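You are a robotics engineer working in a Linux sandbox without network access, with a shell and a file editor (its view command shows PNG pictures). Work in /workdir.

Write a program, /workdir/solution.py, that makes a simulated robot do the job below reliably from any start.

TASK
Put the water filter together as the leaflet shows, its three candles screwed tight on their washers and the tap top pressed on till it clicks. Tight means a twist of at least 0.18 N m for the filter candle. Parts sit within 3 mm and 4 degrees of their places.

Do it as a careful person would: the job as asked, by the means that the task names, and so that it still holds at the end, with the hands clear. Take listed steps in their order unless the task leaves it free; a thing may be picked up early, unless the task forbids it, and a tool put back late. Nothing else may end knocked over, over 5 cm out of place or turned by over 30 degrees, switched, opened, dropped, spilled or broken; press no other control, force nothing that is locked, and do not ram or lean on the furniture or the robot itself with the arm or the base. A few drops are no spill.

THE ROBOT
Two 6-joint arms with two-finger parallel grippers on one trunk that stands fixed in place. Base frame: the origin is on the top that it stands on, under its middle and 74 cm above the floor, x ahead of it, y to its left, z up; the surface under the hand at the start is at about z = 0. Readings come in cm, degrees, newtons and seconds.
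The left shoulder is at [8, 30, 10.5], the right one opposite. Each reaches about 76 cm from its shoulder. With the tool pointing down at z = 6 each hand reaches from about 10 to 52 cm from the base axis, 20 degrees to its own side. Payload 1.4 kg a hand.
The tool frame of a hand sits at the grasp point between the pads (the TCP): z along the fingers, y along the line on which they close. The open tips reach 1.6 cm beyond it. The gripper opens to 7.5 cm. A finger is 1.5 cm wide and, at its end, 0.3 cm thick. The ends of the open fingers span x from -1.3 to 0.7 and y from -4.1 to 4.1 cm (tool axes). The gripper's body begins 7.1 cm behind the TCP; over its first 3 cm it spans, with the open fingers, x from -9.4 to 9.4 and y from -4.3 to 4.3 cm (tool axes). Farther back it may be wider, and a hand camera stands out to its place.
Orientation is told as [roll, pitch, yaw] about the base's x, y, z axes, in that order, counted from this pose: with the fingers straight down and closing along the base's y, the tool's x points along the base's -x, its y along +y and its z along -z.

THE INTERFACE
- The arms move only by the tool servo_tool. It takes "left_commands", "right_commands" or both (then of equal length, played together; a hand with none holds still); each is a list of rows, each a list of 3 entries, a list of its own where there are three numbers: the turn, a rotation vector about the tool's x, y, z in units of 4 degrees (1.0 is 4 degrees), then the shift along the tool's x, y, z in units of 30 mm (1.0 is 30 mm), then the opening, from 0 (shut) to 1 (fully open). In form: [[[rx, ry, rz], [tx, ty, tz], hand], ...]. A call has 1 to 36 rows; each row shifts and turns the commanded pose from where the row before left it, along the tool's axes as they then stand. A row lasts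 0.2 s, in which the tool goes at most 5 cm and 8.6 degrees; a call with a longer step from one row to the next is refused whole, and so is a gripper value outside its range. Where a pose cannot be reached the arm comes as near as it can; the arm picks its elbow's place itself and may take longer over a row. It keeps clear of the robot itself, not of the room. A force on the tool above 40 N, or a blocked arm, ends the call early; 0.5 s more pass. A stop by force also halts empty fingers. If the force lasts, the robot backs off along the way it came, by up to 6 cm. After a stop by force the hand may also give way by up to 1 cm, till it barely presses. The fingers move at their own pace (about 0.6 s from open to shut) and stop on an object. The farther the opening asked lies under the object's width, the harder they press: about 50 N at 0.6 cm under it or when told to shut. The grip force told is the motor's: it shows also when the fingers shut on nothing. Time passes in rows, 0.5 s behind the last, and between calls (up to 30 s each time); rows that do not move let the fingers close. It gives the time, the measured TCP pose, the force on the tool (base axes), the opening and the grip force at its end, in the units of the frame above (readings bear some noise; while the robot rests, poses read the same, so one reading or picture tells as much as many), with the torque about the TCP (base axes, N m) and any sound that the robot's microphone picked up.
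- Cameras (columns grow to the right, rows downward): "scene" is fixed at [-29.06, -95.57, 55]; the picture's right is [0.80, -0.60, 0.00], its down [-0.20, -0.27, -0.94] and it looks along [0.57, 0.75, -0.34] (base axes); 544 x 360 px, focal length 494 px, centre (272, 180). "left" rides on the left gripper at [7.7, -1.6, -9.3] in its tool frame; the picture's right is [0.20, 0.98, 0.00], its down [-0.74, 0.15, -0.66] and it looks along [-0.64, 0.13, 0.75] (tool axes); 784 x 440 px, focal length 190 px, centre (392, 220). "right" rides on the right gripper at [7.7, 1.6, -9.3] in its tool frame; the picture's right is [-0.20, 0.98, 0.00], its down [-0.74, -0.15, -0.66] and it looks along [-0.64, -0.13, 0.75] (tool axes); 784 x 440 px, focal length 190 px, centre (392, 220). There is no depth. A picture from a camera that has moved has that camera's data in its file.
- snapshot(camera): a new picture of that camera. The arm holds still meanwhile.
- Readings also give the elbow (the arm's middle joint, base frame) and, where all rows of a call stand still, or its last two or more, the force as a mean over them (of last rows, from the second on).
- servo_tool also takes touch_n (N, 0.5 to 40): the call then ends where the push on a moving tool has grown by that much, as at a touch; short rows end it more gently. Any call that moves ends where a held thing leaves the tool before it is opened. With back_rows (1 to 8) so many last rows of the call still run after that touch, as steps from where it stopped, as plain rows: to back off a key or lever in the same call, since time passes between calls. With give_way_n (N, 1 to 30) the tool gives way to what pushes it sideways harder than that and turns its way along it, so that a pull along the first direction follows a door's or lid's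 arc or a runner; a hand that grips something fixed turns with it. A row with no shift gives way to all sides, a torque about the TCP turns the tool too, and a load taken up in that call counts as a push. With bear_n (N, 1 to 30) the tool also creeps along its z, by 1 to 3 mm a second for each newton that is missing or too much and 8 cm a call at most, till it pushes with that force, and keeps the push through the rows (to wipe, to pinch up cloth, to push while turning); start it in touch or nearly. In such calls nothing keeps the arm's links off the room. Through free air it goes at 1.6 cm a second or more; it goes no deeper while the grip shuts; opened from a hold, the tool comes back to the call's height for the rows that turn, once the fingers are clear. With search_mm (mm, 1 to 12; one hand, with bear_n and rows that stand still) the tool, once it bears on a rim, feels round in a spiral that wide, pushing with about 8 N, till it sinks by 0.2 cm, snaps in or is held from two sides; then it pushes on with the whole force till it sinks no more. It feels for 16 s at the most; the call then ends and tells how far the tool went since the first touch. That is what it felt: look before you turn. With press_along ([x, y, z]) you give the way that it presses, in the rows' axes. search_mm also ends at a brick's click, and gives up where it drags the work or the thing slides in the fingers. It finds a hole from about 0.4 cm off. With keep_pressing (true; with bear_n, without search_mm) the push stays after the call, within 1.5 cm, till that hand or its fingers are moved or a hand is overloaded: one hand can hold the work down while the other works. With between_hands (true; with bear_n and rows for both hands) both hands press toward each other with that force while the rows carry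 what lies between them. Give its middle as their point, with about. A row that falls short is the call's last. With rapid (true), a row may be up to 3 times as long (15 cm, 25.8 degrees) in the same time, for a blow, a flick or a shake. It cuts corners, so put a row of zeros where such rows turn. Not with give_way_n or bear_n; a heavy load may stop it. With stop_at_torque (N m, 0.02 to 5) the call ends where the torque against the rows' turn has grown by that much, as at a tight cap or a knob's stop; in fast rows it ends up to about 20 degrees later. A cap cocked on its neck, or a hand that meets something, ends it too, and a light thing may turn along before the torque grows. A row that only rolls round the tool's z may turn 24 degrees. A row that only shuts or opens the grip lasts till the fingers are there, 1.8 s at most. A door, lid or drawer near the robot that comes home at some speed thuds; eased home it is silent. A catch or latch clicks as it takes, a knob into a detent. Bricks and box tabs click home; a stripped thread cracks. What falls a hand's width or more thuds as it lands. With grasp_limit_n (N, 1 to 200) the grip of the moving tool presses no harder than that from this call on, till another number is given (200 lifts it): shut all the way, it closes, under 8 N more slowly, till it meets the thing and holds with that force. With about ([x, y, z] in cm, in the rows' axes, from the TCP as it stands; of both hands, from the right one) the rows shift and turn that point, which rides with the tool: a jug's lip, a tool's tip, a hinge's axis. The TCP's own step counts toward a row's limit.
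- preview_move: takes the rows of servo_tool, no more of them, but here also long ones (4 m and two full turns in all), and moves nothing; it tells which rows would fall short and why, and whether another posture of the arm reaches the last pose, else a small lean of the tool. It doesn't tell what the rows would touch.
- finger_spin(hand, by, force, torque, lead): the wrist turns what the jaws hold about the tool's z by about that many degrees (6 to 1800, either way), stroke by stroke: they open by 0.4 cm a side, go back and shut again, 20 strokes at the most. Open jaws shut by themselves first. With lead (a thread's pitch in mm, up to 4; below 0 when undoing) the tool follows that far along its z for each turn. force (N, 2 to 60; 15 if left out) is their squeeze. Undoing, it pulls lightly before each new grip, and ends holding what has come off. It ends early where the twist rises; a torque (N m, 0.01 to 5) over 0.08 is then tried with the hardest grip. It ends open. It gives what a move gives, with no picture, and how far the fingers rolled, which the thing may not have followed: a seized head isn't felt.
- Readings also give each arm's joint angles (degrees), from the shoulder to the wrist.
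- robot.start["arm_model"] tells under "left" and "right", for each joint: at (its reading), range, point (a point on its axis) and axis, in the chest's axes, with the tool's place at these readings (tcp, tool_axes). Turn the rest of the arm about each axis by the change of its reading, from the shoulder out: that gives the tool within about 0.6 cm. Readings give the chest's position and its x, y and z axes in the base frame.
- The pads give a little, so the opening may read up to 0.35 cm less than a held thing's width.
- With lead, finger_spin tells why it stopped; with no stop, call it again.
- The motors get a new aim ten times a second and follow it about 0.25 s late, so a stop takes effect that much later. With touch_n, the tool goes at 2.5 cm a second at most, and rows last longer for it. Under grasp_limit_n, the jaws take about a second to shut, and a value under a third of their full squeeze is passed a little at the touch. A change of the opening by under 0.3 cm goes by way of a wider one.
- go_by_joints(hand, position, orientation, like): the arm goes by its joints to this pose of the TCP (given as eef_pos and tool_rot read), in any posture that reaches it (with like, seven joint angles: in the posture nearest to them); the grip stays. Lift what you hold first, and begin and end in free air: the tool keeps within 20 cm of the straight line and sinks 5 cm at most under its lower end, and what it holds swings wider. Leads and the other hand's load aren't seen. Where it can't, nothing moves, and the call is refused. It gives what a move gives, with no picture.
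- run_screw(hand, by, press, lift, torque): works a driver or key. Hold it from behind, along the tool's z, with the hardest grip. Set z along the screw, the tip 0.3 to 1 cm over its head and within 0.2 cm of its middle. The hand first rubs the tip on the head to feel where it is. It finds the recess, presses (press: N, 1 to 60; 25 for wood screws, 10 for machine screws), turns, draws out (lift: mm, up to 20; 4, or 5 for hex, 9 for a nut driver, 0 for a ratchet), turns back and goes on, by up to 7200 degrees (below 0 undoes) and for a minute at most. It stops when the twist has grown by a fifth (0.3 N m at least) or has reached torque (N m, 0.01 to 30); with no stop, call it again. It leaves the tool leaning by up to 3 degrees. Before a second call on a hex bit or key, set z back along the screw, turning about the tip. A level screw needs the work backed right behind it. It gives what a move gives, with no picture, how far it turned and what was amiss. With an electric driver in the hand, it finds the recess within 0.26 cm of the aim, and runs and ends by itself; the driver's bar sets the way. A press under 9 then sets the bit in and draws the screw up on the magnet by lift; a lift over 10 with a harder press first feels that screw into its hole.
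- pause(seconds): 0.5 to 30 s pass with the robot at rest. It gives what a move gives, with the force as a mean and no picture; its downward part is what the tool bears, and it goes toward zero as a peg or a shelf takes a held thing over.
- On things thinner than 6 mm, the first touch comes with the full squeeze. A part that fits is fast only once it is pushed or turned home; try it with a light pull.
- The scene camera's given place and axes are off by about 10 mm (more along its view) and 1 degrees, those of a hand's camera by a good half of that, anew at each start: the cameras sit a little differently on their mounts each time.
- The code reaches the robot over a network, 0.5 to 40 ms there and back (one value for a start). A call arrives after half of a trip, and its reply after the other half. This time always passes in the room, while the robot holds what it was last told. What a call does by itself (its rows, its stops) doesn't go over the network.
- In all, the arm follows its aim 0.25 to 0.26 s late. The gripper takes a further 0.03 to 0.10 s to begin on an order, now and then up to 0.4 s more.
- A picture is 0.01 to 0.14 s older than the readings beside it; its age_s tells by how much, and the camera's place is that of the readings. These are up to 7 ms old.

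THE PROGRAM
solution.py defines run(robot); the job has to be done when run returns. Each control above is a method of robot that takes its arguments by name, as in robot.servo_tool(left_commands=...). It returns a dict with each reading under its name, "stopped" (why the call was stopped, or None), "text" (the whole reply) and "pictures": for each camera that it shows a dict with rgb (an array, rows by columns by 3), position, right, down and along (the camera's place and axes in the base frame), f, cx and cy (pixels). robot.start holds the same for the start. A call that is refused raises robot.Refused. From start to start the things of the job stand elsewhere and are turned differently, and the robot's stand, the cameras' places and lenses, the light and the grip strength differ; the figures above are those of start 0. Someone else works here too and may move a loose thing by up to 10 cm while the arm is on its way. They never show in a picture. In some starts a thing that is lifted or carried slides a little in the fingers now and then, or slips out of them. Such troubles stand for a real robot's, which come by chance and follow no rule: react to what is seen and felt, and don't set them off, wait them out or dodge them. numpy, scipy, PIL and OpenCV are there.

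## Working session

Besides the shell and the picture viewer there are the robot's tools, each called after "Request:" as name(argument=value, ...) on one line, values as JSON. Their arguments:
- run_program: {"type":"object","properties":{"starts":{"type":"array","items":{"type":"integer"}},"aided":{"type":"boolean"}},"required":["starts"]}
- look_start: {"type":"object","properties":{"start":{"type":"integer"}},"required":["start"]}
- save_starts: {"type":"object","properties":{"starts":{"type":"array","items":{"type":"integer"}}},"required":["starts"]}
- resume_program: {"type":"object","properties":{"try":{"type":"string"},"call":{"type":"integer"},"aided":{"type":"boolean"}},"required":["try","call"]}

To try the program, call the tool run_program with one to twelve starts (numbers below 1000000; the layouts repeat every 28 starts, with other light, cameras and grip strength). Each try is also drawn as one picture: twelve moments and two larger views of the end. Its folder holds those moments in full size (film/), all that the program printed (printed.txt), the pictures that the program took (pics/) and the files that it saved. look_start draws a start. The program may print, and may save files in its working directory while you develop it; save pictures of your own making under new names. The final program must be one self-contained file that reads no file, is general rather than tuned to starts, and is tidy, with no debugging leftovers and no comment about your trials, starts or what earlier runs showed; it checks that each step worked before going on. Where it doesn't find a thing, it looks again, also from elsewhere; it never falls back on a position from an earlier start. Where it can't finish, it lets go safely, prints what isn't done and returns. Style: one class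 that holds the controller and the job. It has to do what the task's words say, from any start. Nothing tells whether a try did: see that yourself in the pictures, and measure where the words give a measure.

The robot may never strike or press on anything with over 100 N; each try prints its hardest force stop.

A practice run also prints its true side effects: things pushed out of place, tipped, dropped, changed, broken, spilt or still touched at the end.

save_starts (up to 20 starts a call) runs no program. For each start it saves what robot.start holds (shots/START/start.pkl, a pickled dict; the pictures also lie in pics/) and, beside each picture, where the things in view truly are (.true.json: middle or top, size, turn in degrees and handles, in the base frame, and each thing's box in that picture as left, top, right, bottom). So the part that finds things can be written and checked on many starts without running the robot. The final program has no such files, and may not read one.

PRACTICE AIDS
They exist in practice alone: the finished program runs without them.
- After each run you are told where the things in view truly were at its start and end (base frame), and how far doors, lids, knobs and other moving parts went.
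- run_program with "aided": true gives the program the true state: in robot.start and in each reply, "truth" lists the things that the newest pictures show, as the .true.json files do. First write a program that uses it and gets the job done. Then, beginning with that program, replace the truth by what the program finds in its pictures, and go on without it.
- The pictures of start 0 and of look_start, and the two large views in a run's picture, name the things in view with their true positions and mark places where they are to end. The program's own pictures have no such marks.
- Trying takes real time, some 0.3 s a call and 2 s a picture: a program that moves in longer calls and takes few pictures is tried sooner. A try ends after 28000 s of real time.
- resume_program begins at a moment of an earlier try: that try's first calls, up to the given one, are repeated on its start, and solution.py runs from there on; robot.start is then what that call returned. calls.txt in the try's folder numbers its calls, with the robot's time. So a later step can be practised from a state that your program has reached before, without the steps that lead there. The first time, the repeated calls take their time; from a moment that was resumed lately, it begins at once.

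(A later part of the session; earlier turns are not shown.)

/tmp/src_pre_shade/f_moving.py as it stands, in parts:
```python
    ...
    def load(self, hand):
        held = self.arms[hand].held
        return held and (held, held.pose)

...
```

```bash
cd /workdir; cat src/h_handling.py; cat src/i_screwing.py
```

```text
    # ------------------------------------------------------------ taking and placing

    def confirm(self, hand, *parts):
        """Looks, and insists that these parts are where they are thought to be."""
        parts = [self.whole(part) for part in parts if part]
        before = [self.pose(part) for part in parts]
        for part in parts:
            part.missed = 0
        self.look(hand)
        for part, T in zip(parts, before):
            if part.missed or norm((self.pose(part) - T)[:3, 3]) > 2:
                raise Setback("the %s is not where it was" % part.kind)

    def come_near(self, hand, goal, *parts):
        """Goes to the goal (a function of the estimate), with a look at the parts on the way."""
        stops = [shift(0, 0, up) @ goal() @ shift(0, 0, -back) for up, back in ((6, 5), (3, 7), (0, 9), (9, 0), (0, 5))]
        free = self.clearance(hand, self.joints_for(hand, np.array(stops)), load=self.load(hand)) > 1.5
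        if free.any() and norm((self.pose(hand) - goal())[:3, 3]) > 12:
            self.go(hand, stops[free.argmax()])
            self.confirm(hand, *parts)
        self.go(hand, goal())
        self.confirm(hand, *parts)

    def pick(self, plan):
        """Takes a part and lifts it."""
        hand, part, arm, hold = plan.hand, plan.part, self.arms[plan.hand], plan.hold
        lift = self.rises(part, part.parent)[-1]

        def tool(up):
            return shift(0, 0, up) @ squared(self.pose(part)) @ plan.grip
        self.park(OTHER[hand])
        arm.hold, arm.gap = hold, hold.width + hold.play
        above = min(SOLIDS[part.kind][:, 5].max() - hold.low + 2, lift) if stands(self.pose(part)) else lift
        self.come_near(hand, lambda: tool(above), part)
        self.settle(hand, tool(0.2))
        self.confirm(hand, part)
        for _ in range(3):
            if norm((self.pose(hand) - tool(0))[:3, 3]) > 0.13:
                self.settle(hand, tool(0))
        self.insist_on_arrival(hand, tool(0), 0.4)
        if hold.low < 0.5:
            self.slide(hand, tool(-0.6), 0.3)
        self.set_gap(hand, 0)
        self.note("shut", hand, part)
        if not self.grips(hand):
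            part.missed, part.upset = 1, 2
            raise Setback("the fingers missed the %s" % part.kind)
        self.attach(part, hand)
        arm.held, part.pose = part, inv(plan.square) @ plan.grip @ part.pose
        self.centre_in_fingers(part)
        part.gripped = part.pose
        self.settle(hand, shift(0, 0, lift) @ self.pose(hand), within=3)
        self.confirm(hand, part)

    def centre_in_fingers(self, part):
        """Closing fingers draw a part to their middle, and shake it a little."""
        pinch = inv(part.pose) @ PINCH
        self.loosen(part, adjoint(pinch) @ spread([0.05, 0.3, 0.05], [2, 1.2, 2]) @ adjoint(pinch).T)
        point, across = np.r_[unit(pinch[:2, 3]) * HOLDS[part.kind].radius, pinch[2, 3]], part.pose[1, :3]
        row, off = np.r_[across, np.cross(point, across)], apply(part.pose, point)[1]
        self.learn(self.relative(part, part.parent)[1], np.outer(row, row) / 0.05 ** 2, -row * off / 0.05 ** 2)

    def seat_pose(self, seat, up=0.0):
        return self.pose(seat.on) @ shift(0, 0, up) @ seat.pose

    def off_seat(self, part, seat):
        """The small motion that leads from the seat to the part."""
        return as_motion(inv(self.seat_pose(seat)) @ self.pose(part))

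    def hover(self, hand, part, seat):
        """Brings the held part over its seat."""
        top = self.rises(part, seat.on)[-1]
        self.come_near(hand, lambda: self.seat_pose(seat, top) @ inv(part.pose), seat.on and part, seat.on)

    def line_up(self, hand, part, seat, up):
        """Holds the part that high over its seat, and in line with it."""
        self.settle(hand, self.seat_pose(seat, up) @ inv(part.pose))
        self.confirm(hand, part, seat.on)
        for _ in range(3):
            self.note("hover", hand, part, seat)
            if norm(self.off_seat(part, seat)[:2]) < 0.11:
                break
            self.settle(hand, self.seat_pose(seat, up) @ inv(part.pose))

    def lower(self, hand, part, seat, up, wiggle=0.0):
        """Aims the part at that height over its seat, circling if asked; gives the height that it reaches."""
        poses = self.line(hand, self.seat_pose(seat, up) @ inv(part.pose), 0.3)
        if wiggle:
            share = np.linspace(0, 1, 21)
            radius, angle = wiggle * np.minimum(1, np.minimum(2 * share, 8 - 8 * share)), 5 * np.pi * share
            poses += list(shift(radius * np.cos(angle), radius * np.sin(angle), 0) @ poses[-1])
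        stopped = self.play(hand, poses)
        self.note("lower", hand, part, seat, up, wiggle)
        if stopped:
            raise Setback("the %s hand was stopped (%s)" % (hand, stopped))
        return self.off_seat(part, seat)[2]

    def insert(self, hand, part, seat):
        """Leads the part down into its seat; where it stays on the rim, it is eased in or lifted and led in anew.

        The soft arm gives way forward when a wide part bears on a rim, so the later tries aim farther back.
        A part with much play drops in by itself, so with each try it may be let go higher up.
        """
        entry, aim = SEATS[part.kind].entry, seat.pose
        back = turn(2, heading((aim @ inv(part.pose))[:2, 1]) + 90)[:3, 0] * SOLIDS[part.kind][0, 3]
        for count, share in enumerate((0.015 * (part.kind == "tank"), 0.06, 0.1, 0.03)):
            seat.pose = shift(*back * share) @ aim
            self.line_up(hand, part, seat, entry + 0.55)
            for up in np.linspace(entry, -0.35, 2 + int(entry + 0.2))[1:]:
                if not any(self.lower(hand, part, seat, up, wiggle) < max(up + 0.35, 0.2) for wiggle in (0, 0.3, 0.5)):
                    break
            if self.off_seat(part, seat)[2] < max(0.2, entry / 4) + count * entry / 6 * (part.kind in LOOSE_FITS):
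                return
            self.look(hand)
        raise Setback("the %s does not go in" % part.kind, regrip=True)

    def press_till_click(self, hand, part, seat):
        for up in (-0.7, -1.1, -1.6, -2.2):
            if "snap" in self.heard:
                return
            self.lower(hand, part, seat, up)
        if "snap" not in self.heard:
            raise Setback("the %s does not click" % part.kind, regrip=True)

    def release(self, hand, part, seat):
        """Takes the push off a part and lets go of it."""
        arm = self.arms[hand]
        self.slide(hand, self.pose(hand))
        self.set_gap(hand, arm.hold.width + arm.hold.play)
        arm.held, seat.pose = None, seat.rest
        if seat.on:
            self.put(part, seat.on, seat.pose, spread(0.25, [3, 3, 1]))
            self.loosen_stack(0.05)
        else:
            self.put(part, None, seat.pose, on_level(part.kind, seat.pose, 0.3, 2))

    def draw_back(self, hand):
        self.settle(hand, self.clear_of(hand, self.pose(hand), 3.5), within=2.2)

    def loosen_stack(self, by):
        """Allows for the filter having been nudged along the table."""
        self.loosen(self.all_of("base")[0], spread([by, by, 0], [0, 0, 9 * by]))

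    def sits_right(self, hand, part, seat):
        """Tells, if need be from several sides, whether a part that was let go sits as it should."""
        self.draw_back(hand)
        for count in range(4):
            fit = (self.inspect(hand, part) if count else self.look(hand)).fits[part.at]
            off = self.off_seat(part, seat)
            self.note("seated", hand, part, seat)
            right = (norm(off[:2]) < (0.2 if part.kind in LOOSE_FITS else 0.35) and off[2] < 0.2
                     and norm(off[3:5]) < 1.2 * DEG + 0.1 / SOLIDS[part.kind][0, 3])
            if right and fit and fit.good:
                break
            self.loosen(part, spread(0.15, [2, 2, 0.5]))
        if part.missed and part.kind != "tank":
            self.lose(part)
            return False
        if right:
            matrix = inv(spread([0.06, 0.06, 0.02], [0.2, 0.2, 90]))
            self.learn(self.relative(part, seat.on)[1], matrix, -matrix @ off)
        return right

    def lose(self, part):
        """Takes it that the part has fallen on the table."""
        below = shift(*self.pose(part)[:2, 3], 0)
        self.put(part, None, below, on_level(part.kind, below, 0.3, 2))
        part.missed, part.upset, part.fell, part.sureness = 2, 3, True, 0

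    def drag(self, plan):
        """Slides the filter along the table by its tap, making up for how far the soft arm trails."""
        hand, base, gap = plan.hand, plan.part, TAP_HOLD.width + TAP_HOLD.play
        self.park(OTHER[hand])
        self.arms[hand].gap = gap
        self.come_near(hand, lambda: shift(0, 0, 4) @ base.pose @ plan.grip, base)
        self.settle(hand, base.pose @ plan.grip)
        self.set_gap(hand, 0)
        for tool in (plan.swung @ plan.grip, plan.goal @ plan.grip):
            self.slide(hand, tool, 0.4)
            self.slide(hand, shift(*np.clip(tool - self.pose(hand), -2, 2)[:2, 3], 0) @ tool, 0.4)
        self.slide(hand, self.pose(hand))
        self.set_gap(hand, gap)
        pivot = adjoint(shift(*TAP))
        self.put(base, None, plan.goal, pivot @ spread([0.5, 0.5, 0.02], [0.1, 0.1, 6]) @ pivot.T)
        self.draw_back(hand)
        self.look(hand)
        self.search("base")

    def set_down(self, hand, part, spot=None):
        """Puts the held part on the table: at this spot, or at the first free one that the hand gets at."""
        if self.arms[hand].hold is HOLDS[part.kind]:
            seats = (make_seat(None, (*at, 0)) for at in (self.free_spots(part) if spot is None else [spot]))
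            seat = next((seat for seat in seats if self.turn_seat(hand, part, seat) > 0.4), None)
        else:
            seat = self.lying_seat(hand, part)
        if not seat:
            raise Setback("there is no room to set the %s down" % part.kind)
        self.hover(hand, part, seat)
        self.lower(hand, part, seat, -0.3)
        self.release(hand, part, seat)
        part.upset = 2 * lies(part.pose)
        self.draw_back(hand)
        self.confirm(hand, part)

    # ------------------------------------------------------------ screwing

    def best_stroke(self, hand, candle):
        """The grip and the two yaws between which the hand can turn a candle farthest."""
        ease, strokes = self.grip_eases(hand, candle, self.pose(candle), [0])[0], []
        for count in range(3, 14):
            spans = np.array([np.roll(ease, -k, 1) for k in range(count)])
            worth = np.minimum(spans.min(0) - 1.1, 0) * 100 + 10 * count + 10 * spans.mean(0)
            tilt, first = np.unravel_index(worth.argmax(), worth.shape)
            strokes.append(Record(worth=worth.max(), hand=hand, grip=grip_pose(HOLDS["candle"], TILTS[tilt]),
                                  end=YAWS[first], start=YAWS[first] + 10 * (count - 1)))
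        return max(strokes, key=lambda stroke: stroke.worth)

    def last_yaw(self, stroke, candle):
        """The yaw at which a stroke must end at the latest, for the sake of the joints."""
        yaws = np.arange(stroke.start, stroke.end - 9, -1.0)
        q = self.joints_for(stroke.hand, shift(*self.pose(candle)[:3, 3]) @ turn(2, yaws) @ stroke.grip)
        yaws = yaws[np.cumprod(joint_margin(q + self.arms[stroke.hand].trim) > 1) > 0]
        if len(yaws) < 15:
            raise Setback("the %s hand cannot turn the candle" % stroke.hand)
        return yaws[-1]

    def swing(self, stroke, candle, start, end, sink=0.0, **options):
        """Swings the hand round the candle's axis; gives the yaw reached and the twist against the hand."""
        hand, yaws = stroke.hand, np.linspace(start, end, int(abs(end - start) / 7.5) + 2)[1:]
        tools = shift(*self.pose(candle)[:3, 3] - [0, 0, sink]) @ turn(2, yaws) @ stroke.grip
        stopped = self.play(hand, link_frames(hand, self.joints_for(hand, tools) + self.arms[hand].trim)[6], **options)
        if stopped and "torque" not in stopped:
            raise Setback("the %s hand was stopped (%s)" % (hand, stopped))
        reached = end + (heading(self.pose(hand)[:2, 1]) - 90 - end + 180) % 360 - 180 if stopped else end
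        self.note("swing", hand, candle, reached)
        return reached, np.inf if stopped else self.reply[hand + "_torque"][2]

    def tighten(self, stroke, candle, yaw, last):
        """Turns on in small steps while the twist holds up, and judges it by their mean; gives the yaw reached."""
        twists = []
        while yaw - 3 >= last and len(twists) < 8:
            yaw, twist = self.swing(stroke, candle, yaw, yaw - 3, 0.1)
            twists.append(twist)
            if len(twists) >= 4 and np.mean(twists[-3:]) > 0.32 or len(twists) >= 3 and np.mean(twists[-3:]) < 0.08:
                break
        candle.twist = np.mean(twists[-4:]) if len(twists) >= 4 else 0
        candle.tight = candle.twist > (0.22 if len(twists) == 8 else 0.26)
        return yaw

    def screw(self, candle):
        """Turns a candle, stroke by stroke, until it is tight."""
        strokes = [self.best_stroke(hand, candle) for hand in SIDES]
        stroke = max(strokes, key=lambda stroke: stroke.worth + 20 * (stroke.hand == "left"))
        hand, gap, turned = stroke.hand, HOLDS["candle"].width + 1.3, 0

        def tool():
            return shift(*self.pose(candle)[:3, 3]) @ turn(2, stroke.start) @ stroke.grip
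        self.park(OTHER[hand])
        self.arms[hand].gap = gap
        self.come_near(hand, lambda: self.clear_of(hand, tool(), 3), candle)
        while not candle.tight:
            if turned > 2400:
                raise Setback("the candle does not get tight", gravity=4)
            yaw, last, left = stroke.start, self.last_yaw(stroke, candle), candle.pose[2, 3] - THREAD_END
            end = max(stroke.end, last)
            self.settle(hand, tool())
            self.set_gap(hand, 0)
            while yaw > end and not candle.tight:
                goal = max(yaw - 30, end) if left < 0.14 else end
                yaw, twist = self.swing(stroke, candle, yaw, goal, 0.1, stop_at_torque=0.25)
                if twist > 0.16:
                    yaw = self.tighten(stroke, candle, yaw, last)
            self.set_gap(hand, gap)
            turned += stroke.start - yaw
            candle.pose = shift(0, 0, -min(PITCH * (stroke.start - yaw) / 360, max(left, 0))) @ candle.pose
            self.loosen(candle, spread([0.01, 0.01, 0.04], 0.1))
            self.loosen_stack(0.4 if candle.tight else 0.05)
            if candle.tight:
                self.draw_back(hand)
            else:
                self.swing(stroke, candle, yaw, stroke.start)
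            self.confirm(hand, candle, candle.parent)
            self.note("stroke", turned, candle.pose[:3, 3])

    def screw_down(self, candle):
        """Screws a candle tight, and sees that it has come down on its washer."""
        self.search("base")
        if not candle.tight:
            self.screw(candle)
        for _ in range(2):
            self.inspect(self.busy_hand(), candle.parent)
        if candle.pose[2, 3] > THREAD_END + 0.2:
            candle.tight = False
            raise Setback("the candle binds above its washer")
```

```bash
cd /workdir; cat src/j_job.py; ls runs/062_start163; head -c 1500 runs/062_start163/calls.txt; cat runs/062_start163/printed.txt
```

```text
    # ------------------------------------------------------------ the steps of the leaflet

    def centred(self, kind, on):
        """The middle of a part's seat; a part with much play makes up for how far those below it are off."""
        off, below = np.zeros(3), on
        while kind in LOOSE_FITS and below.parent:
            off, below = off + self.pose(below.parent)[:3, :2] @ below.pose[:2, 3], below.parent
        return -off @ self.pose(on)[:3, :3] * min(0.6, 0.1 / (norm(off) + 1e-9))

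    def next_seat(self, kind):
        """The seat for a part of this kind; of the three studs, the farthest free one."""
        on, taken = self.all_of(SEATS[kind].on)[0], [part.seat.place[:2] for part in self.all_of(kind) if part.seat]
        places = [TAP] if kind in ("seal", "tap top") else STUDS if COUNTS[kind] == 3 else [self.centred(kind, on)]
        places = [at for at in places if all(norm(np.subtract(at[:2], other)) > 1 for other in taken)]
        at = max(places, key=lambda at: norm((apply(self.pose(on), at) - shoulder("left")[:3, 3])[:2]))
        return make_seat(on, (*at[:2], SEATS[kind].height))

    def holder(self):
        return next((hand for hand, arm in self.arms.items() if arm.held), None)

    def fetch(self, kind, seat):
        """Takes up a part of this kind with a grip that suits its seat, if need be by way of another spot."""
        for _ in range(4):
            self.search(kind)
            loose = [part for part in self.all_of(kind) if not part.seat and (part.parent or not part.missed)]
            for part in loose:
                if part.upset and kind in FALLEN_MARKS and not part.parent:
                    self.study(part)
            plan = max((self.direct_plan(part, seat) for part in [p for p in loose if p.parent] or loose),
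                       key=lambda plan: plan.ease)
            relay = self.easing_move(plan.part, seat) if plan.ease < 0.7 else plan
            if relay.ease < max(plan.ease + 0.2, 0.15):
                break
            self.note("plan", relay)
            if relay.part.kind == "base":
                self.drag(relay)
            else:
                self.pick(relay)
                self.set_down(relay.hand, relay.part, relay.spot)
        self.note("plan", plan)
        if plan.ease < 0.15:
            self.inspect(self.viewing_hand(plan.part), plan.part)
            raise Setback("no hand can take the %s to its place" % kind)
        self.pick(plan)

    def place(self, kind):
        """Takes a part of this kind to its seat and lets go of it there."""
        self.search("base")
        seat = self.next_seat(kind)
        if not self.holder():
            self.fetch(kind, seat)
        hand = self.holder()
        part = self.arms[hand].held
        if self.turn_seat(hand, part, seat) < 0.1:
            self.set_down(hand, part)
            raise Setback("the %s needs another grip" % kind)
        self.park(OTHER[hand])
        self.hover(hand, part, seat)
        self.heard = ""
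        self.insert(hand, part, seat)
        if kind == "tap top":
            self.press_till_click(hand, part, seat)
        self.release(hand, part, seat)
        return hand, part, seat

    def fit(self, kind):
        """Places a part of this kind until it sits right, and screws it down if it is a candle."""
        for _ in range(4):
            for arm in self.arms.values():
                arm.refused, arm.stumbles = np.zeros((0, 6)), []
            hand, part, seat = self.persist(kind, self.place, kind)
            if self.persist(kind, self.sits_right, hand, part, seat) or "snap" in self.heard and part.parent:
                part.seat = seat
                return self.persist(kind, self.screw_down, part) if kind == "candle" else None
            self.note("setback", Setback("does not sit right"))
            print("Setback: the %s does not sit right." % kind)
        raise Setback("the %s does not sit right" % kind)

    def recover(self, kind, afresh):
        """After a setback: gets the hands free, and finds again what has moved or fallen."""
        for hand, arm in self.arms.items():
            if arm.held and not self.grips(hand):
                self.lose(arm.held)
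                arm.held = None
            elif arm.held and arm.held.missed:
                self.put(arm.held, hand, arm.held.gripped, self.mishap(arm.held))
            if not arm.held and not arm.gap:
                self.set_gap(hand, self.reply[hand + "_finger_gap"] + 1.5)
            if not self.is_parked(hand):
                self.slide(hand, self.clear_of(hand, self.pose(hand), 4))
                self.look(hand)
            if arm.held and (afresh or arm.held.kind != kind):
                self.set_down(hand, arm.held)

    def shun_stumbles(self):
        """A posture in which things have gone wrong twice is shunned."""
        for hand, arm in self.arms.items():
            if any(abs(arm.q - q).max() < 3 for q in arm.stumbles) and not self.is_parked(hand):
                arm.refused = np.vstack([arm.refused, arm.q])
            arm.stumbles.append(arm.q)

    def persist(self, kind, step, *arguments):
        """Does a step, and after a setback tries it anew."""
        troubles = []
        while sum(trouble.gravity for trouble in troubles) < 10:
            try:
                if troubles:
                    self.recover(kind, troubles[-1].regrip or len(troubles) % 3 == 0)
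                return step(*arguments)
            except (Setback, ValueError) as trouble:
                self.note("setback", trouble)
                print("Setback: %s." % trouble)
                troubles.append(trouble if isinstance(trouble, Setback) else Setback("no plan: %s" % trouble))
                self.shun_stumbles()
        raise troubles[-1]

    def park_both(self):
        for hand in SIDES:
            self.park(hand)

    def withdraw(self):
        """Sets down what is still held and folds both arms away."""
        try:
            if self.holder():
                self.persist(None, self.recover, None, True)
            self.persist(None, self.park_both)
        except Setback as setback:
            print("The arms are not folded away: %s." % setback)
            for hand, arm in self.arms.items():
                if arm.held:
                    self.slide(hand, shift(0, 0, -self.pose(arm.held)[2, 3]) @ self.pose(hand), touch_n=6)
                    self.set_gap(hand, FULL_GAP)

    def assemble(self):
        steps = list(STEPS)
        try:
            self.survey()
            while steps:
                self.note("step", steps[0])
                self.fit(steps[0])
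                steps.pop(0)
            twists = ", ".join("%.2f" % candle.twist for candle in self.all_of("candle"))
            print("The water filter is put together; its candles are tight at %s N m." % twists)
        except Setback as setback:
            print("Not fitted: %s (%s)." % (", ".join(steps), setback))
        self.withdraw()


def run(robot):
    FilterAssembly(robot).assemble()
calls.txt
film
film.png
pics
printed.txt
solution.py
1 5.5 s servo_tool
2 5.5 s snapshot
3 8.6 s servo_tool
4 8.7 s snapshot
5 17.2 s servo_tool
6 18.0 s servo_tool
7 18.0 s snapshot
8 24.5 s servo_tool
9 24.6 s snapshot
10 30.1 s servo_tool
11 30.2 s snapshot
12 32.6 s servo_tool
13 32.7 s snapshot
14 37.1 s servo_tool
15 37.2 s snapshot
16 43.4 s servo_tool
17 43.4 s snapshot
18 48.0 s servo_tool
19 48.0 s snapshot
20 55.4 s servo_tool
21 55.5 s snapshot
22 64.4 s servo_tool
23 65.7 s servo_tool
24 65.7 s snapshot
25 71.2 s servo_tool
26 77.2 s servo_tool
27 77.2 s snapshot
28 78.8 s servo_tool
29 78.9 s snapshot
30 80.3 s servo_tool
31 80.3 s snapshot
32 81.3 s servo_tool
33 82.2 s servo_tool
34 83.6 s servo_tool
35 83.6 s snapshot
36 91.4 s servo_tool
37 91.5 s snapshot
38 93.6 s servo_tool
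39 93.6 s snapshot
40 94.8 s servo_tool
41 94.8 s snapshot
42 95.7 s servo_tool
43 97.3 s servo_tool
44 102.2 s servo_tool
45 103.4 s servo_tool
46 104.1 s servo_tool
47 105.1 s servo_tool
48 106.4 s servo_tool
49 106.5 s snapshot
50 111.9 s servo_tool
51 111.9 s snapshot
52 114.0 s servo_tool
53 114.0 s snapshot
54 115.7 s servo_tool
55 115.7 s snapshot
56 116.5 s servo_tool
57 117.5 s servo_tool
58 118.8 s servo_tool
59 118.9 s snapshot
60 124.4 s servo_tool
61 124.4 s snapshot
62 126.5 s servo_tool
63 126.6 s snapshot
64 127.8 s servo_tool
65 127.8 s snapshot
66 129.6 s servo_tool
67 130.7 s servo_tool
68 131.9 s servo_tool
69 132.8 s servo_tool
70 133.8 s servo_tool
71 134.7 s servo_tool
72 135.7 s servo_tool
73 137.4 s servo_tool
74Setback: the tap top does not click.
Setback: the washer is not where it was.
The water filter is put together; its candles are tight at 0.37, 0.52, 0.33 N m.
```

```bash
cd /workdir; cat build.sh final.sh; cat dev/harness.py; cat dev/x6.py; cat dev/s.sh dev/n.sh
```

```text
#!/bin/bash
# build.sh [extra files] : concatenates src into solution.py
cd /workdir; cat src/*.py "$@" > solution.py; python3 -m py_compile solution.py
#!/bin/bash
# final.sh : the clean program, without the development hooks
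cd /workdir; python3 - <<'PY'
import glob,re
s=''.join(open(f).read() for f in sorted(glob.glob('src/*.py')))
s=re.sub(r'(?m)^ +self\.note\(.*\n','',s)
s=s.replace('    def note(self, *what):\n        pass\n\n','')
assert '.note(' not in s and 'def note' not in s
open('solution.py','w').write(s)
PY
python3 -m py_compile solution.py; wc -l solution.py; awk 'length>120 {print FNR": "$0}' solution.py


# ---- development harness
import pickle, os, time, traceback, copy
class Recorder:
    def __init__(s, robot, n=0):
        s.r = robot; s.start = robot.start; s.Refused = robot.Refused; s.n = n; s.log = []; s.last={}; s.hands=None
        s.log.append(('start', None, s.strip(robot.start)))
    def watch(s, r):
        if 'left_eef_pos' in r: s.hands=(r['left_eef_pos'],r['right_eef_pos'])
        for t in r.get('truth',[]):
            if t['name'] in NAMES and t['tilt']>20 and (t['name'],round(t['centre'][0]),round(t['centre'][1])) not in s.last:
                s.last[t['name'],round(t['centre'][0]),round(t['centre'][1])]=1;say(s.n,'TIPPED',t)
            if t['name'] in NAMES and COUNTS[NAMES[t['name']]]==1:
                old=s.last.get(t['name']);s.last[t['name']]=t
                if old and old['foot_top_z'][0]<.1 and t['foot_top_z'][0]<.1 and norm(np.subtract(old['centre'],t['centre']))>1: say(s.n,'MOVED',t['name'],old['centre'],t['centre'],old['yaw'],t['yaw'],t['tilt'],s.hands)
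    def strip(s, r):
        r = dict(r); r['pictures'] = {k: {a: b for a, b in p.items() if a != 'rgb'} for k, p in r.get('pictures', {}).items()}
        return r
    def __getattr__(s, name):
        def call(**kw):
            s.n += 1; r = getattr(s.r, name)(**kw); s.log.append((name, kw, s.strip(r)))
            if 'leant' in r['text']: say(s.n,'LEANT',[l for l in r['text'].split(chr(10)) if 'leant' in l])
            if r.get('heard') or r['stopped']: say(s.n,name,'HEARD',r.get('heard'),'STOPPED',r['stopped'])
            s.watch(r)
            return r
        return call
def state(job): return {**{k: v for k, v in vars(job).items() if k not in ('robot', 'room')},'sightings':[Record(hand=s.hand,q=s.q,round=s.round) for s in job.sightings]}
NAMES={'water filter base':'base','tap seal':'seal','tap top':'tap top','candle deck':'deck','sealing washer':'washer','upper tank':'tank','filter lid':'lid','strainer cup':'strainer','filler cap':'cap','filter candle':'candle'}
def true_pose(t):
    k=NAMES[t['name']];c=np.array(t['centre'],float);c[2]=t['foot_top_z'][0]
    if k=='base': return shift(*c)@turn(2,t['yaw']+90)@shift(1.79,0,0)
    if k=='deck': return shift(*c)@turn(2,t['yaw']+90)@shift(-.8,0,0)
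    return shift(*c)
np.set_printoptions(linewidth=200,suppress=True,precision=2)
def truth_of(job,part):
    ts=[t for t in job.robot.log[-1][2].get('truth',[]) if NAMES.get(t['name'])==part.kind]
    return min(ts,key=lambda t:norm(true_pose(t)[:3,3]-job.pose(part)[:3,3]),default=None)
def fs(f): return 'none' if f is None else f'n{f.count} sh{f.share:.2f} col{f.colours:.2f} sur{f.surprise:.0f}{f" m{f.marks}:{f.marks_share:.2f}" if f.marks>3 else ""} {"ok" if f.good else "BAD"}'
def draw(job,view,sc=2):
    im=cv2.resize(cv2.convertScaleAbs(view.rgb[:,:,::-1]*(1-.3*(view.free[...,None]==0)),alpha=1.3),None,fx=sc,fy=sc,interpolation=cv2.INTER_CUBIC)
    C=job.pose(job.arms[view.hand].camera)
    for p in job.parts:
        e=expected_edges(view,C,p.kind,job.pose(p),job.scene(p))
        if e is None: continue
        u=project(view,apply(inv(C)@job.pose(p),e.points));off,ok=edge_offsets(view,u,e,2)
        for a,o,g in zip(u,off,ok): cv2.circle(im,tuple(int(b) for b in ((a+.5)*sc-.5).round()),1,(0,255,0) if g and abs(o)<.8 else (0,255,255) if g else (0,0,255),-1)
    return im
import collections
RECENT=collections.deque(maxlen=3)
def say(*a):
    open('notes.txt','a').write(' '.join(str(x) for x in a)+'\n')
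def sounds(job):
    return job.reply.get('heard','')
class Dev(FilterAssembly):
    pictures=True
    def note(s,*a):
        try: s.note2(*a)
        except Exception: say('NOTE FAILED',traceback.format_exc(limit=-1))
    def note2(s,what,*a):
        n=s.robot.n
        if what=='look':
            hand,view=a
            say(n,'look',hand,'; '.join(p.kind+' '+fs(f) for p in s.parts for f in [view.fits.get(p.at)] if f and (not f.good or p.parent==hand or norm(s.pose(p)[:3,3]-s.pose(hand)[:3,3])<14)))
            if s.pictures: cv2.imwrite(f'o{n:04d}.jpg',draw(s,view))
        elif what=='swing':
            hand,part,yaw=a;t=truth_of(s,part);b=truth_of(s,part.parent)
            say(n,'swing',round(yaw),s.reply[hand+'_torque'][2],s.reply[hand+'_contact_force'],t and (t['yaw'],t['foot_top_z'][0],t['tilt']),b and (b['yaw'],b['tilt']))
        elif what=='shut':
            hand,part=a;say(n,'shut',s.reply[hand+'_finger_gap'],s.reply[hand+'_grip_force'],s.reply[hand+'_contact_force'],'tip',round(apply(s.pose(hand),finger_pieces(2)[0])[:,2].min()-s.pose(part)[2,3],2),[(t['centre'],t['tilt']) for t in [truth_of(s,part)] if t])
        elif what in('hover','lower','seated'):
            hand,part,seat=a[:3];e=s.off_seat(part,seat);t,b=truth_of(s,part),seat.on and truth_of(s,seat.on)
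            M,J=s.relative(part,seat.on);sg=np.sqrt(np.diag(J@s.covariance@J.T))
            tr=None
            if t and b:
                U=min([true_pose(b)@turn(2,a) for a in (0,120,240)],key=lambda U:norm(U[:2,0]-s.pose(seat.on)[:2,0])) if seat.on.kind in PERIODS else shift(*true_pose(b)[:3,3])@turn(2,heading(s.pose(seat.on)[:2,0]))
                tr=(inv(U@seat.pose)@true_pose(t))[:3,3]
            say(n,what,part.kind,'est',e[:3],(e[3:]/DEG).round(1),'sig',sg[:3],'true',tr,t and t['tilt'],b and b['tilt'],'F',s.reply[hand+'_contact_force'],*[round(x,2) for x in a[3:]])
        elif what=='study':
            p,v,fits,m=a;t=truth_of(s,p);b=m.argmin();names=['up','down']+[str(y) for y in range(0,360,15)];W=rests(p.kind)[:,:3,2]
            if len(m)<len(W): W=np.delete(W,1,0);names.remove('down')
            o=np.where(W@W[b]<.7,m,99).argmin()
            C=s.pose(s.arms[v.hand].camera);w=C[:3,3]-middle(p.kind,s.pose(p))
            say(n,'STUDY',p.kind,names[b],round(m[b],2),'next',names[o],round(m[o],2),'dist',round(norm(w)),'along',round(unit(w)@W[b],2),t and (t['tilt'],t['yaw']))
            v.sightings=None;pickle.dump((v,C,s.pose(p),p.kind,getattr(p,'laid',None)),open(f'st_{n:04d}.pkl','wb'))
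        elif what=='mount':
            if a[1] is None or a[1].share<.9: say(n,'MOUNT',a[0],a[1] and (round(a[1].share,2),round(a[1].misfit,2)),a[2])
        elif what=='mishap':
            p,f,o=a;say(n,'MISHAP',p.kind,getattr(p.parent,'kind',p.parent),fs(f),'->',fs(o),o.motion[:3],(o.motion[3:]/DEG).round(1))
        elif what=='settle':
            d=norm((s.pose(a[0])-a[1])[:3,3])
            if d>.6: say(n,'MISS',round(d,2),s.reply[a[0]+'_contact_force'])
        elif what=='plan':
            p=a[0];say(n,'plan',p.part.kind,s.pose(p.part)[:3,3].round(1),p.hand,round(p.ease,2),('DRAG',p.goal[:2,3],heading(p.goal[:2,0])) if p.part.kind=='base' else 'side' if p.hold is not HOLDS[p.part.kind] else '','tilt',round(lean(p.grip)),'yaw',round(heading(p.grip[:2,1])-90),getattr(p,'spot',''))
        elif what=='step':
            s.steps=getattr(s,'steps',-1)+1;s.checkpoint(str(s.steps));say(n,'STEP',a[0],'t',s.reply['time_s'],'cpu',round(time.process_time()))
        elif what=='setback':
            say(n,'SETBACK',a[0],[f.name for f in traceback.extract_tb(a[0].__traceback__)][1:]);s.checkpoint(f's{n}')
            for m,blob in RECENT: open(f'lk_{m:04d}.pkl','wb').write(blob)
        elif what!='try': say(n,what,*a)
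    def look(s,hand,picture=None):
        picture=picture or s.robot.snapshot(camera=hand)["pictures"][hand]
        st=state(s);RECENT.append((s.robot.n,pickle.dumps((st,hand,picture,s.robot.log[-1][2].get('truth')))))
        return super().look(hand,picture)
    def checkpoint(s,name,**more):
        pickle.dump((state(s),s.robot.n,more),open(f'ck_{name}.pkl','wb'));say('checkpoint',name,'call',s.robot.n)
def resume(robot,run,name):
    st,n,more=pickle.load(open(f'/workdir/runs/{run}/ck_{name}.pkl','rb'))
    job=Dev.__new__(Dev);vars(job).update(st);job.room=None
    f=f'/workdir/runs/{run}/sightings.pkl'
    job.sightings=[Record(**{k:np.unpackbits(v).reshape(440,784).astype('f4') if k in('wood','surely','open') else v for k,v in d.items()}) for d in pickle.load(open(f,'rb'))][:len(job.sightings)]
    job.robot=Recorder(robot,n);return job,Record(**more)
def guarded(f):
    def run(robot):
        box=[]
        try: f(robot,box)
        except Exception: traceback.print_exc(limit=-3)
        if box: pickle.dump([{k:np.packbits(v>0) if k in('wood','surely','open') else v for k,v in vars(x).items()} for x in box[0].sightings],open('sightings.pkl','wb'))
        if box: pickle.dump(box[0].robot.log,open('log.pkl','wb'));box[0].checkpoint('end')
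    return run
@guarded
def run(robot,box):
    job=Dev(Recorder(robot));box.append(job)
    job.assemble()
#!/bin/bash
# summary of setbacks for a batch
cd /workdir; for d in runs/$1_*; do echo "== $d $(tail -1 $d/printed.txt | cut -c1-100)"; grep -E "${2:-SETBACK|MOVED|LEANT|STOPPED [^N]}" $d/notes.txt | grep -v "STOPPED.*torque" | sed "s/'//g" | cut -c1-200; done
#!/bin/bash
cd /workdir; d=$(ls -d runs/* | tail -1); [ -n "$1" ] && d=runs/$1
cat $d/notes.txt | sed "s/'name': //; s/'size': [^]]*\], //; s/  */ /g" | cut -c1-230
```

```bash
cd /workdir; cat > dev/byaw.py <<'E'
import pickle,sys,glob,re
for d in sorted(glob.glob('runs/'+sys.argv[1]+'*')):
    try: log=pickle.load(open(d+'/log.pkl','rb'))
    except Exception as e: continue
    steps={int(m[1]):m[2] for m in re.finditer(r'(?m)^(\d+) STEP (\w+)',open(d+'/notes.txt').read())}
    last=None;out=[];cur='-'
    for n,(name,kw,r) in enumerate(log):
        if n in steps: cur=steps[n]
        for t in r.get('truth',[]):
            if t['name']=='water filter base':
                if last is not None and abs(t['yaw']-last)>=1.5: out.append(f"{cur}@{n}:{t['yaw']-last:+.0f}")
                if last is None: first=t['yaw']
                if last is None or abs(t['yaw']-last)>=1.5: last=t['yaw']
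                end=t['yaw']
    print(d[5:],f'{end-first:+.0f}',' '.join(out))
E
python3 dev/byaw.py 06; python3 dev/byaw.py 05 | tail -40; ./build.sh dev/harness.py dev/x6.py
```

```text
060_start678 -9 candle@256:-2 candle@354:-3 candle@448:-2 candle@449:-2
060_start683 -3 candle@475:-2
060_start687 -1 candle@250:-2 candle@467:+2
060_start700 -7 candle@350:-3 candle@447:-3
060_start706 -15 candle@256:-2 candle@257:-2 candle@258:-2 candle@259:-3 candle@351:-2 candle@353:-3
060_start715 -2 candle@351:-2
050_start666 -10 -@30:-6 -@88:-4
050_start667 -3 -@30:-6 -@88:+4
050_start668 -1 
050_start669 -9 -@24:-6 -@83:-3
051_start666 +33 -@37:+5 -@93:+26 -@94:+2
051_start667 +13 -@234:-21 -@235:-4 -@244:+37
051_start670 +20 -@37:+2 -@93:-21 -@94:-6 -@103:+44
051_start671 +14 -@26:+12 -@28:+2
052_start670 +28 -@80:+27
052_start672 -10 -@24:-12 -@116:+2
052_start673 -5 -@88:-2 -@89:-25 -@90:-2 -@101:+22 -@102:+2
054_start128 +0 
059_start127 -8 candle@252:-2 candle@254:-4 candle@451:-2
059_start146 -6 candle@345:-3 candle@436:-3
```

Request:
run_program(starts=[163,160], aided=true)

```text
start 163: the program ran to its end; ended at 857 s after 582 calls; force stops 0; side effects: none; picture: runs/063_start163/film.png
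truly, at the start (base frame, cm): water filter base middle [39.7, 15.0, 8.8], turned -90.0 degrees; tap seal middle [54.6, 5.5, 1.3], turned 156.0 degrees; candle deck middle [32.9, 44.5, 2.1], turned -90.0 degrees; sealing washer middle [17.2, 3.9, 0.4], turned 138.0 degrees; sealing washer middle [19.9, 19.2, 0.4], turned 51.0 degrees; sealing washer middle [30.0, -2.2, 0.4], turned -5.0 degrees; upper tank middle [53.6, 37.5, 5.6], turned -97.0 degrees; filter lid middle [31.8, -15.4, 1.4], turned -90.0 degrees; strainer cup middle [50.2, -3.2, 1.4], turned -90.0 degrees; filler cap middle [50.5, -14.4, 1.5], turned -93.0 degrees; tap top middle [11.7, -13.0, 1.6], turned 151.0 degrees; filter candle middle [32.2, 30.3, 4.2], turned 161.0 degrees; filter candle middle [60.6, 23.3, 4.2], turned -109.0 degrees; idli mould middle [46.5, -32.3, 2.1], turned -110.0 degrees; idli mould middle [30.0, -33.3, 2.1], turned -55.0 degrees; steamer hood middle [51.0, -50.0, 8.8], turned -90.0 degrees
truly, at the end (base frame, cm): water filter base middle [38.9, 16.4, 8.8], turned -104.0 degrees; candle deck middle [41.5, 15.7, 17.4], turned -105.0 degrees; upper tank middle [40.7, 15.9, 22.0], turned -123.0 degrees; filter lid middle [40.7, 15.9, 28.3], turned -59.0 degrees; strainer cup middle [40.8, 15.9, 29.3], turned -119.0 degrees; filler cap middle [40.8, 15.9, 31.5], turned -77.0 degrees; tap top middle [28.8, 18.9, 8.7], turned -112.0 degrees; filter candle middle [36.6, 17.0, 21.4], turned -61.0 degrees; filter candle middle [41.8, 11.9, 21.4], turned 106.0 degrees; filter candle middle [43.6, 18.9, 21.4], turned -133.0 degrees; idli mould middle [27.9, -49.0, 2.1], turned -90.0 degrees; idli mould middle [30.0, -33.3, 2.1], turned -55.0 degrees; post knob middle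 [23.0, -62.0, 1.1], turned -90.0 degrees; steamer hood middle [51.0, -50.0, 8.8], turned -90.0 degrees; steamer dish middle [37.5, -66.0, 7.9], turned -90.0 degrees; idli mould middle [46.5, -32.3, 2.1], turned -110.0 degrees
Setback: the tap top is not where it was.
The water filter is put together; its candles are tight at 0.32, 0.39, 0.33 N m.

start 160: the program ran to its end; ended at 902 s after 579 calls; force stops 0; side effects: none; picture: runs/063_start160/film.png
truly, at the start (base frame, cm): water filter base middle [39.7, 5.0, 8.8], turned -90.0 degrees; tap seal middle [50.0, 23.2, 1.3], turned 111.0 degrees; candle deck middle [28.5, 35.3, 2.1], turned -1.0 degrees; sealing washer middle [14.4, 10.0, 0.4], turned -13.0 degrees; sealing washer middle [22.7, -0.2, 0.4], turned -74.0 degrees; sealing washer middle [23.7, -11.3, 0.4], turned -36.0 degrees; upper tank middle [56.5, 36.1, 5.6], turned -169.0 degrees; filter lid middle [23.9, -24.4, 1.4], turned -88.0 degrees; strainer cup middle [49.6, -11.9, 1.4], turned -104.0 degrees; filler cap middle [47.8, -24.5, 1.5], turned -21.0 degrees; tap top middle [45.3, 18.7, 1.6], turned -15.0 degrees; filter candle middle [15.6, -3.2, 4.2], turned 101.0 degrees; filter candle middle [13.6, 21.6, 4.2], turned -71.0 degrees; filter candle middle [33.7, 19.3, 4.2], turned -176.0 degrees; idli mould middle [46.5, -42.3, 2.1], turned -110.0 degrees; idli mould middle [30.0, -43.3, 2.1], turned -55.0 degrees
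truly, at the end (base frame, cm): water filter base middle [39.7, 6.5, 8.8], turned -100.0 degrees; candle deck middle [42.3, 6.0, 17.4], turned -101.0 degrees; upper tank middle [41.6, 6.2, 22.0], turned 148.0 degrees; filter lid middle [41.6, 6.1, 28.3], turned -39.0 degrees; strainer cup middle [41.6, 6.2, 29.3], turned -134.0 degrees; filler cap middle [41.5, 6.2, 31.5], turned 49.0 degrees; filter candle middle [44.2, 9.4, 21.4], turned 121.0 degrees; filter candle middle [37.3, 7.0, 21.4], turned -142.0 degrees; filter candle middle [42.9, 2.2, 21.4], turned 144.0 degrees; idli mould middle [30.0, -43.3, 2.1], turned -55.0 degrees; idli mould middle [27.9, -59.0, 2.1], turned -90.0 degrees; idli mould middle [46.5, -42.3, 2.1], turned -110.0 degrees; steamer hood middle [51.0, -60.0, 8.8], turned -90.0 degrees
Setback: the cap needs another grip.
The water filter is put together; its candles are tight at 0.33, 0.38, 0.44 N m.
```

```bash
cd /workdir; ./final.sh; cmp solution.py /tmp/final_v5.py && echo same; python3 dev/byaw.py 063; dev/s.sh 063
```

```text
2174 solution.py
same
063_start160 -10 candle@250:-3 candle@344:-3 candle@443:+2 candle@445:-2 candle@447:-3
063_start163 -14 candle@271:-2 candle@371:-2 candle@374:-2 candle@375:-3 candle@481:-2 candle@483:-3
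== runs/063_start160 The water filter is put together; its candles are tight at 0.33, 0.38, 0.44 N m.
549 SETBACK the cap needs another grip [place]
== runs/063_start163 The water filter is put together; its candles are tight at 0.32, 0.39, 0.33 N m.
48 MOVED tap top [11.7, -13.0, 1.6] [4.7, -12.4, 1.6] 151.0 152.0 0 ([11.79, -12.51, 7.48], [21.36, -42.81, 35.37])
49 SETBACK the tap top is not where it was [place, fetch, pick, come_near, confirm]
```

```bash
cd /workdir; sed -n 56,150p runs/062_start163/calls.txt | awk '{printf "%s:%s:%s  ", $1,$2,substr($4,1,4)}'; echo; ls runs/062_start163/pics | head -100 | tr '\n' ' '; sed -n 355,400p solution.py; sed -n 236,296p solution.py
```

```text
56:116.5:serv  57:117.5:serv  58:118.8:serv  59:118.9:snap  60:124.4:serv  61:124.4:snap  62:126.5:serv  63:126.6:snap  64:127.8:serv  65:127.8:snap  66:129.6:serv  67:130.7:serv  68:131.9:serv  69:132.8:serv  70:133.8:serv  71:134.7:serv  72:135.7:serv  73:137.4:serv  74:137.4:snap  75:141.6:serv  76:141.6:snap  77:145.5:serv  78:146.2:serv  79:147.2:serv  80:148.5:serv  81:148.6:snap  82:150.9:serv  83:151.0:snap  84:152.5:serv  85:152.5:snap  86:153.5:serv  87:154.4:serv  88:156.0:serv  89:156.0:snap  90:159.3:serv  91:159.4:snap  92:161.6:serv  93:161.6:snap  94:162.7:serv  95:162.8:snap  96:164.5:serv  97:165.6:serv  98:170.6:serv  99:171.7:serv  100:172.7:serv  101:173.4:serv  102:174.4:serv  103:175.7:serv  104:175.8:snap  105:180.5:serv  106:180.5:snap  107:182.6:serv  108:182.6:snap  109:184.1:serv  110:184.2:snap  111:185.1:serv  112:186.0:serv  113:187.4:serv  114:187.4:snap  115:194.0:serv  116:194.0:snap  117:195.1:serv  118:195.2:snap  119:196.9:serv  120:198.1:serv  121:198.8:serv  122:199.8:serv  123:201.1:serv  124:201.2:snap  125:206.7:serv  126:206.7:snap  127:208.9:serv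  128:208.9:snap  129:210.2:serv  130:210.2:snap  131:211.1:serv  132:212.2:serv  133:213.7:serv  134:215.2:serv  135:215.3:snap  136:220.6:serv  137:220.6:snap  138:221.9:serv  139:221.9:snap  140:223.7:serv  141:225.0:serv  142:225.9:serv  143:226.8:serv  144:228.2:serv  145:228.2:snap  146:232.7:serv  147:232.8:snap  148:234.9:serv  149:234.9:snap  150:236.3:serv  
000_left.json 000_left.png 000_right.json 000_right.png 000_scene.json 000_scene.png 003_left.json 003_left.png 005_right.json 005_right.png 009_left.json 009_left.png 012_right.json 012_right.png 015_left.json 015_left.png 017_right.json 017_right.png 020_left.json 020_left.png 023_right.json 023_right.png 025_right.json 025_right.png 028_left.json 028_left.png 032_left.json 032_left.png 037_left.json 037_left.png 039_left.json 039_left.png 041_left.json 041_left.png 046_left.json 046_left.png 049_left.json 049_left.png 051_left.json 051_left.png 053_left.json 053_left.png 063_left.json 063_left.png 066_left.json 066_left.png 068_left.json 068_left.png 070_left.json 070_left.png 075_left.json 075_left.png 077_left.json 077_left.png 080_left.json 080_left.png 082_left.json 082_left.png 092_left.json 092_left.png 095_left.json 095_left.png 100_left.json 100_left.png 103_left.json 103_left.png 105_left.json 105_left.png 109_left.json 109_left.png 112_left.json 112_left.png 114_left.json 114_left.png 116_left.json 116_left.png 126_left.json 126_left.png 129_left.json 129_left.png 131_left.json 131_left.png 133_left.json 133_left.png 137_left.json 137_left.png 140_left.json 140_left.png 142_left.json 142_left.png 148_left.json 148_left.png 151_left.json 151_left.png 153_left.json 153_left.png 155_left.json 155_left.png 160_left.json 160_left.png def make_hold(radius, low, width, play, skew=0, ahead=0.0):
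    """How a part is held: the radius of the pinched wall (0: across its middle), the height of the fingertips, the
    width between them, how much wider they come and go, how askew they may close, and how far past its middle."""
    return Record(radius=radius, low=low, width=width, play=play, skew=skew, ahead=ahead)


HOLDS = {"seal": make_hold(0, 1.6, 1.28, 1.6, skew=20), "tap top": make_hold(0, 1.0, 2.98, 1.6, skew=14),
         "deck": make_hold(0, 2.2, 1.38, 1.8), "washer": make_hold(0, .12, 3.6, 1.5),
         "candle": make_hold(0, 7.0, 2.74, 1.6, skew=6), "tank": make_hold(7.89, 9.3, .3, 2.4, ahead=.4),
         "lid": make_hold(3.81, 1.45, .45, 2.0), "strainer": make_hold(3.57, 1.8, .85, 1.8),
         "cap": make_hold(0, 1.3, 2.12, 1.6)}
# How a part that has fallen over is held in order to be laid down another way.
SIDE_HOLDS = {"seal": make_hold(0, .12, 1.28, 2.0, skew=40), "tap top": make_hold(0, .7, 2.98, 1.8, skew=10),
              "candle": make_hold(0, 1.4, 4.58, 1.8, skew=12)}
# How the filter is held by its tap, with or without the tap top, in order to be slid along the table.
TAP_HOLD = make_hold(0, 6.4, 2.98, 1.6)
# Where each part goes: on which part, at which height, from how far above that it must be led in,
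# and how far it may be canted as it is put there, since it then drops flat by itself.
SEATS = {kind: Record(on=on, height=height, entry=entry, cant=cant) for kind, (on, height, entry, cant) in {
    "seal": ("base", 6.8, 1.3, 0), "tap top": ("base", 7.1, 2.25, 0), "deck": ("base", 15.3, 1.35, 0),
    "washer": ("deck", 1.1, 1.75, 0), "candle": ("deck", 2.5, .35, 0), "tank": ("deck", 1.1, 1.0, 0),
    "lid": ("tank", 10.55, .6, 4), "strainer": ("lid", .96, 1.65, 8), "cap": ("strainer", 2.12, .65, 12)}.items()}
LOOSE_FITS = ("strainer", "cap")
THREAD_END, PITCH = 1.9, 0.2
STEPS = ["seal", "tap top", "deck", *["washer"] * 3, *["candle"] * 3, "tank", "lid", "strainer", "cap"]
TILTS, YAWS = np.arange(-48, 73, 4.0), np.arange(-180, 180, 10.0)


def grip_pose(hold, tilt, side=1, roll=0):
    """The tool in the frame of the part that it holds, heading along that frame's x."""
    a = np.asarray(tilt) * DEG
    pinch = shift(hold.ahead, side * hold.radius, hold.low + 0.55 * abs(np.sin(a)) + 0.45 * np.cos(a))
    return pinch @ turn(0, roll) @ tool_pose(0, tilt) @ inv(PINCH)


def cant_worth(kind, cant):
    """What is left of a grip's ease if the part has to drop flat from this cant."""
    return 1 - SOLIDS[kind][:, 3].max() ** 2 * cant / 500


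def make_seat(on, place):
    return Record(on=on, place=place, pose=shift(*place))


def stances(hold, leaning):
    """The sides and rolls with which a part can be held, the plainest first."""
    return [turn(2, a)[:3, 0] * radius for a in (0, 120, 240)]


TAP, PINS, STUDS = (-12.23, 0, 0), three(9.31), three(-4.2)
SHAPES = {
    "base": np.vstack([
        lathe([(0, 0, WHITE), (8.55, 0), (7.96, 4.95), (0, 4.95)]),
        lathe([(7.96, 4.95, CLEAR), (7.96, 15.93)]),
        lathe([(0, 4.13, WHITE), (.48, 4.13), (.66, 5.55), (.91, 5.55), (1.11, 5.85), (1.11, 6.77), (1.36, 6.77),
               (1.36, 7.07), (1.11, 7.07), (1.11, 7.97), (1.01, 8.07), (.73, 8.07, SHADE), (.68, 6.3), (0, 6.3)], TAP),
        lathe([(1.26, 8, WHITE), (1.26, 8.3), (.64, 8.3), (.64, 11.1)], (0, 0, 6.1), (-1, 0, 0)),
        *[lathe([(.28, 15.94, BLUE), (.28, 17.1), (.1, 17.35), (0, 17.35)], p) for p in PINS],
        *[lathe([(0, 15.2, VAGUE), (1.45, 15.2), (1.45, 15.94), (.8, 15.94, WHITE), (0, 15.94)], p * .98)
          for p in PINS]]),
    "deck": np.vstack([
        lathe([(0, 0, WHITE), (7.6, 0), (7.6, .65), (8.39, .65), (8.39, 2.07), (8.14, 2.07), (8.14, 1.1),
               (.69, 1.1), (.69, 4.04), (.59, 4.14), (0, 4.14)]),
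        *[lathe([(.81, 1.1, GREY), (.81, 2.58), (.59, 2.83), (0, 2.83)], p) for p in STUDS],
        *[lathe([(.4, .76, WHITE), (.85, .76), (.85, 1.14), (.4, 1.14), (.4, .76)], p) for p in PINS]]),
    "lid": lathe([(3.62, .6, BLUE), (7.5, .6), (7.5, 0), (7.6, 0), (7.6, .6), (8.16, .6), (8.16, .89), (4, 1.3),
                  (4, 2.57), (3.62, 2.57), (3.62, .6)]),
    "cap": lathe([(0, 0, BLUE), (2.8, 0), (2.8, .7), (4.09, .7), (4.09, .9), (1.06, 1.1), (1.06, 2.73),
                  (.91, 2.88), (0, 2.88)]),
    "candle": lathe([(0, 0, BLUE), (2.26, 0), (2.36, .1), (2.36, 1.17, CREAM), (2.29, 1.22), (2.29, 6.14),
                     (1.99, 6.75), (1.37, 6.75, BLUE), (1.37, 8.14), (1.17, 8.34), (0, 8.34)]),
    "strainer": lathe([(0, 0, SHADE), (3.3, 0), (3.3, 1.73), (3.99, 1.73, WHITE), (3.99, 2.72), (3.15, 2.72, SHADE),
                       (3.15, .46), (0, .46)]),
    "tap top": lathe([(0, 0, BLUE), (1.44, 0), (1.49, .05), (1.49, 2.46), (1.34, 2.61), (.75, 2.61), (.75, 3),
                      (.6, 3.15), (0, 3.15)]),
    "washer": lathe([(.89, 0, BLACK), (1.8, 0), (1.8, .7), (.89, .7), (.89, 0)]),
    "seal": lathe([(0, 0, RED), (.49, 0), (.64, .15), (.64, 2.51), (0, 2.51)]),
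    "tank": lathe([(7.89, 0, CLEAR), (7.89, 11.15)]),
}
COUNTS = {kind: 3 if kind in ("washer", "candle") else 1 for kind in SHAPES}
# The angle after which a part looks the same again, for those that are not simply round.
PERIODS = {"base": 360, "deck": 120}
# A part shows from above as a ring: colour, height, inner and outer radius.
MARKS = {"base": ("pale", 4.95, 0, 8), "deck": ("white", 1.6, 0, 8.4), "lid": ("blue", 1.1, 3.6, 8.2),
         "cap": ("blue", 1, 0, 4.1), "candle": ("blue", 7.6, 0, 1.5), "strainer": ("white", 2.2, 2.5, 4),
         "tap top": ("blue", 1.5, 0, 1.7), "washer": ("black", .4, .8, 1.8), "seal": ("red", 1.25, 0, .8),
         "tank": ("tinted", 5.6, 0, 8)}
# The parts that may come to lie on their sides, and how they show then.
FALLEN_MARKS = {"seal": ("red", .9, 0, 1), "tap top": ("blue", 1.5, 0, 1.8), "candle": ("cream", 3, 0, 2.8)}
# What the hand must keep clear of, as upright rings: x, y, inner and outer radius, bottom, top.
SOLIDS = {kind: np.array(rings, float) for kind, rings in {
    "base": [(0, 0, -9, 8.5, 0, 5), (0, 0, 7.8, 8.1, 5, 16), (-12.23, 0, -9, 1.3, 4.1, 8.1),
             (-9.5, 0, -9, 1.3, 4.9, 7.3), *[(x, y, -9, 1, 15.2, 17.5) for x, y, _ in PINS]],
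    "deck": [(0, 0, -9, 8.4, 0, 1.1), (0, 0, 8.1, 8.4, 1.1, 2.1), (0, 0, -9, .7, 1.1, 4.2),
             *[(x, y, -9, .8, 1.1, 2.85) for x, y, _ in STUDS], *[(x, y, -9, .9, .7, 1.2) for x, y, _ in PINS]],
    "lid": [(0, 0, 3.6, 8.2, 0, 1.2), (0, 0, 3.6, 4, 1.2, 2.7)],
    "cap": [(0, 0, -9, 4.1, 0, 1.1), (0, 0, -9, 1.1, 1.1, 3)],
    "candle": [(0, 0, -9, 2.35, 0, 6.75), (0, 0, -9, 1.4, 6.75, 8.4)],
    "strainer": [(0, 0, -9, 3.3, 0, .5), (0, 0, 3.1, 4, .5, 2.8)],
    "tap top": [(0, 0, -9, 1.5, 0, 3.2)],
    "washer": [(0, 0, -9, 1.8, 0, .8)],
    "seal": [(0, 0, -9, .65, 0, 2.5)],
    "tank": [(0, 0, 7.75, 8, 0, 11.2)],
}.items()}


def bounding_ball(kind):
```

```bash
cd /workdir; python3 - <<'E'
import cv2,numpy as np
ims=[cv2.imread(f'runs/062_start163/pics/{n:03d}_left.png')[100:400,200:600] for n in (80,82,92,114,116,126)]
ims=[cv2.resize(i,None,fx=1.3,fy=1.3,interpolation=cv2.INTER_CUBIC) for i in ims]
cv2.imwrite('/tmp/tap163.png',np.vstack([np.hstack(ims[:3]),np.hstack(ims[3:])]))
E
cat > solution.py <<'E'
def run(robot):
    r = robot.snapshot(camera="left")
    for t in r.get("truth", []):
        if t["name"] in ("water filter base", "tap top", "tap seal"):
            print(t)
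E
```

```text
(no output)
```

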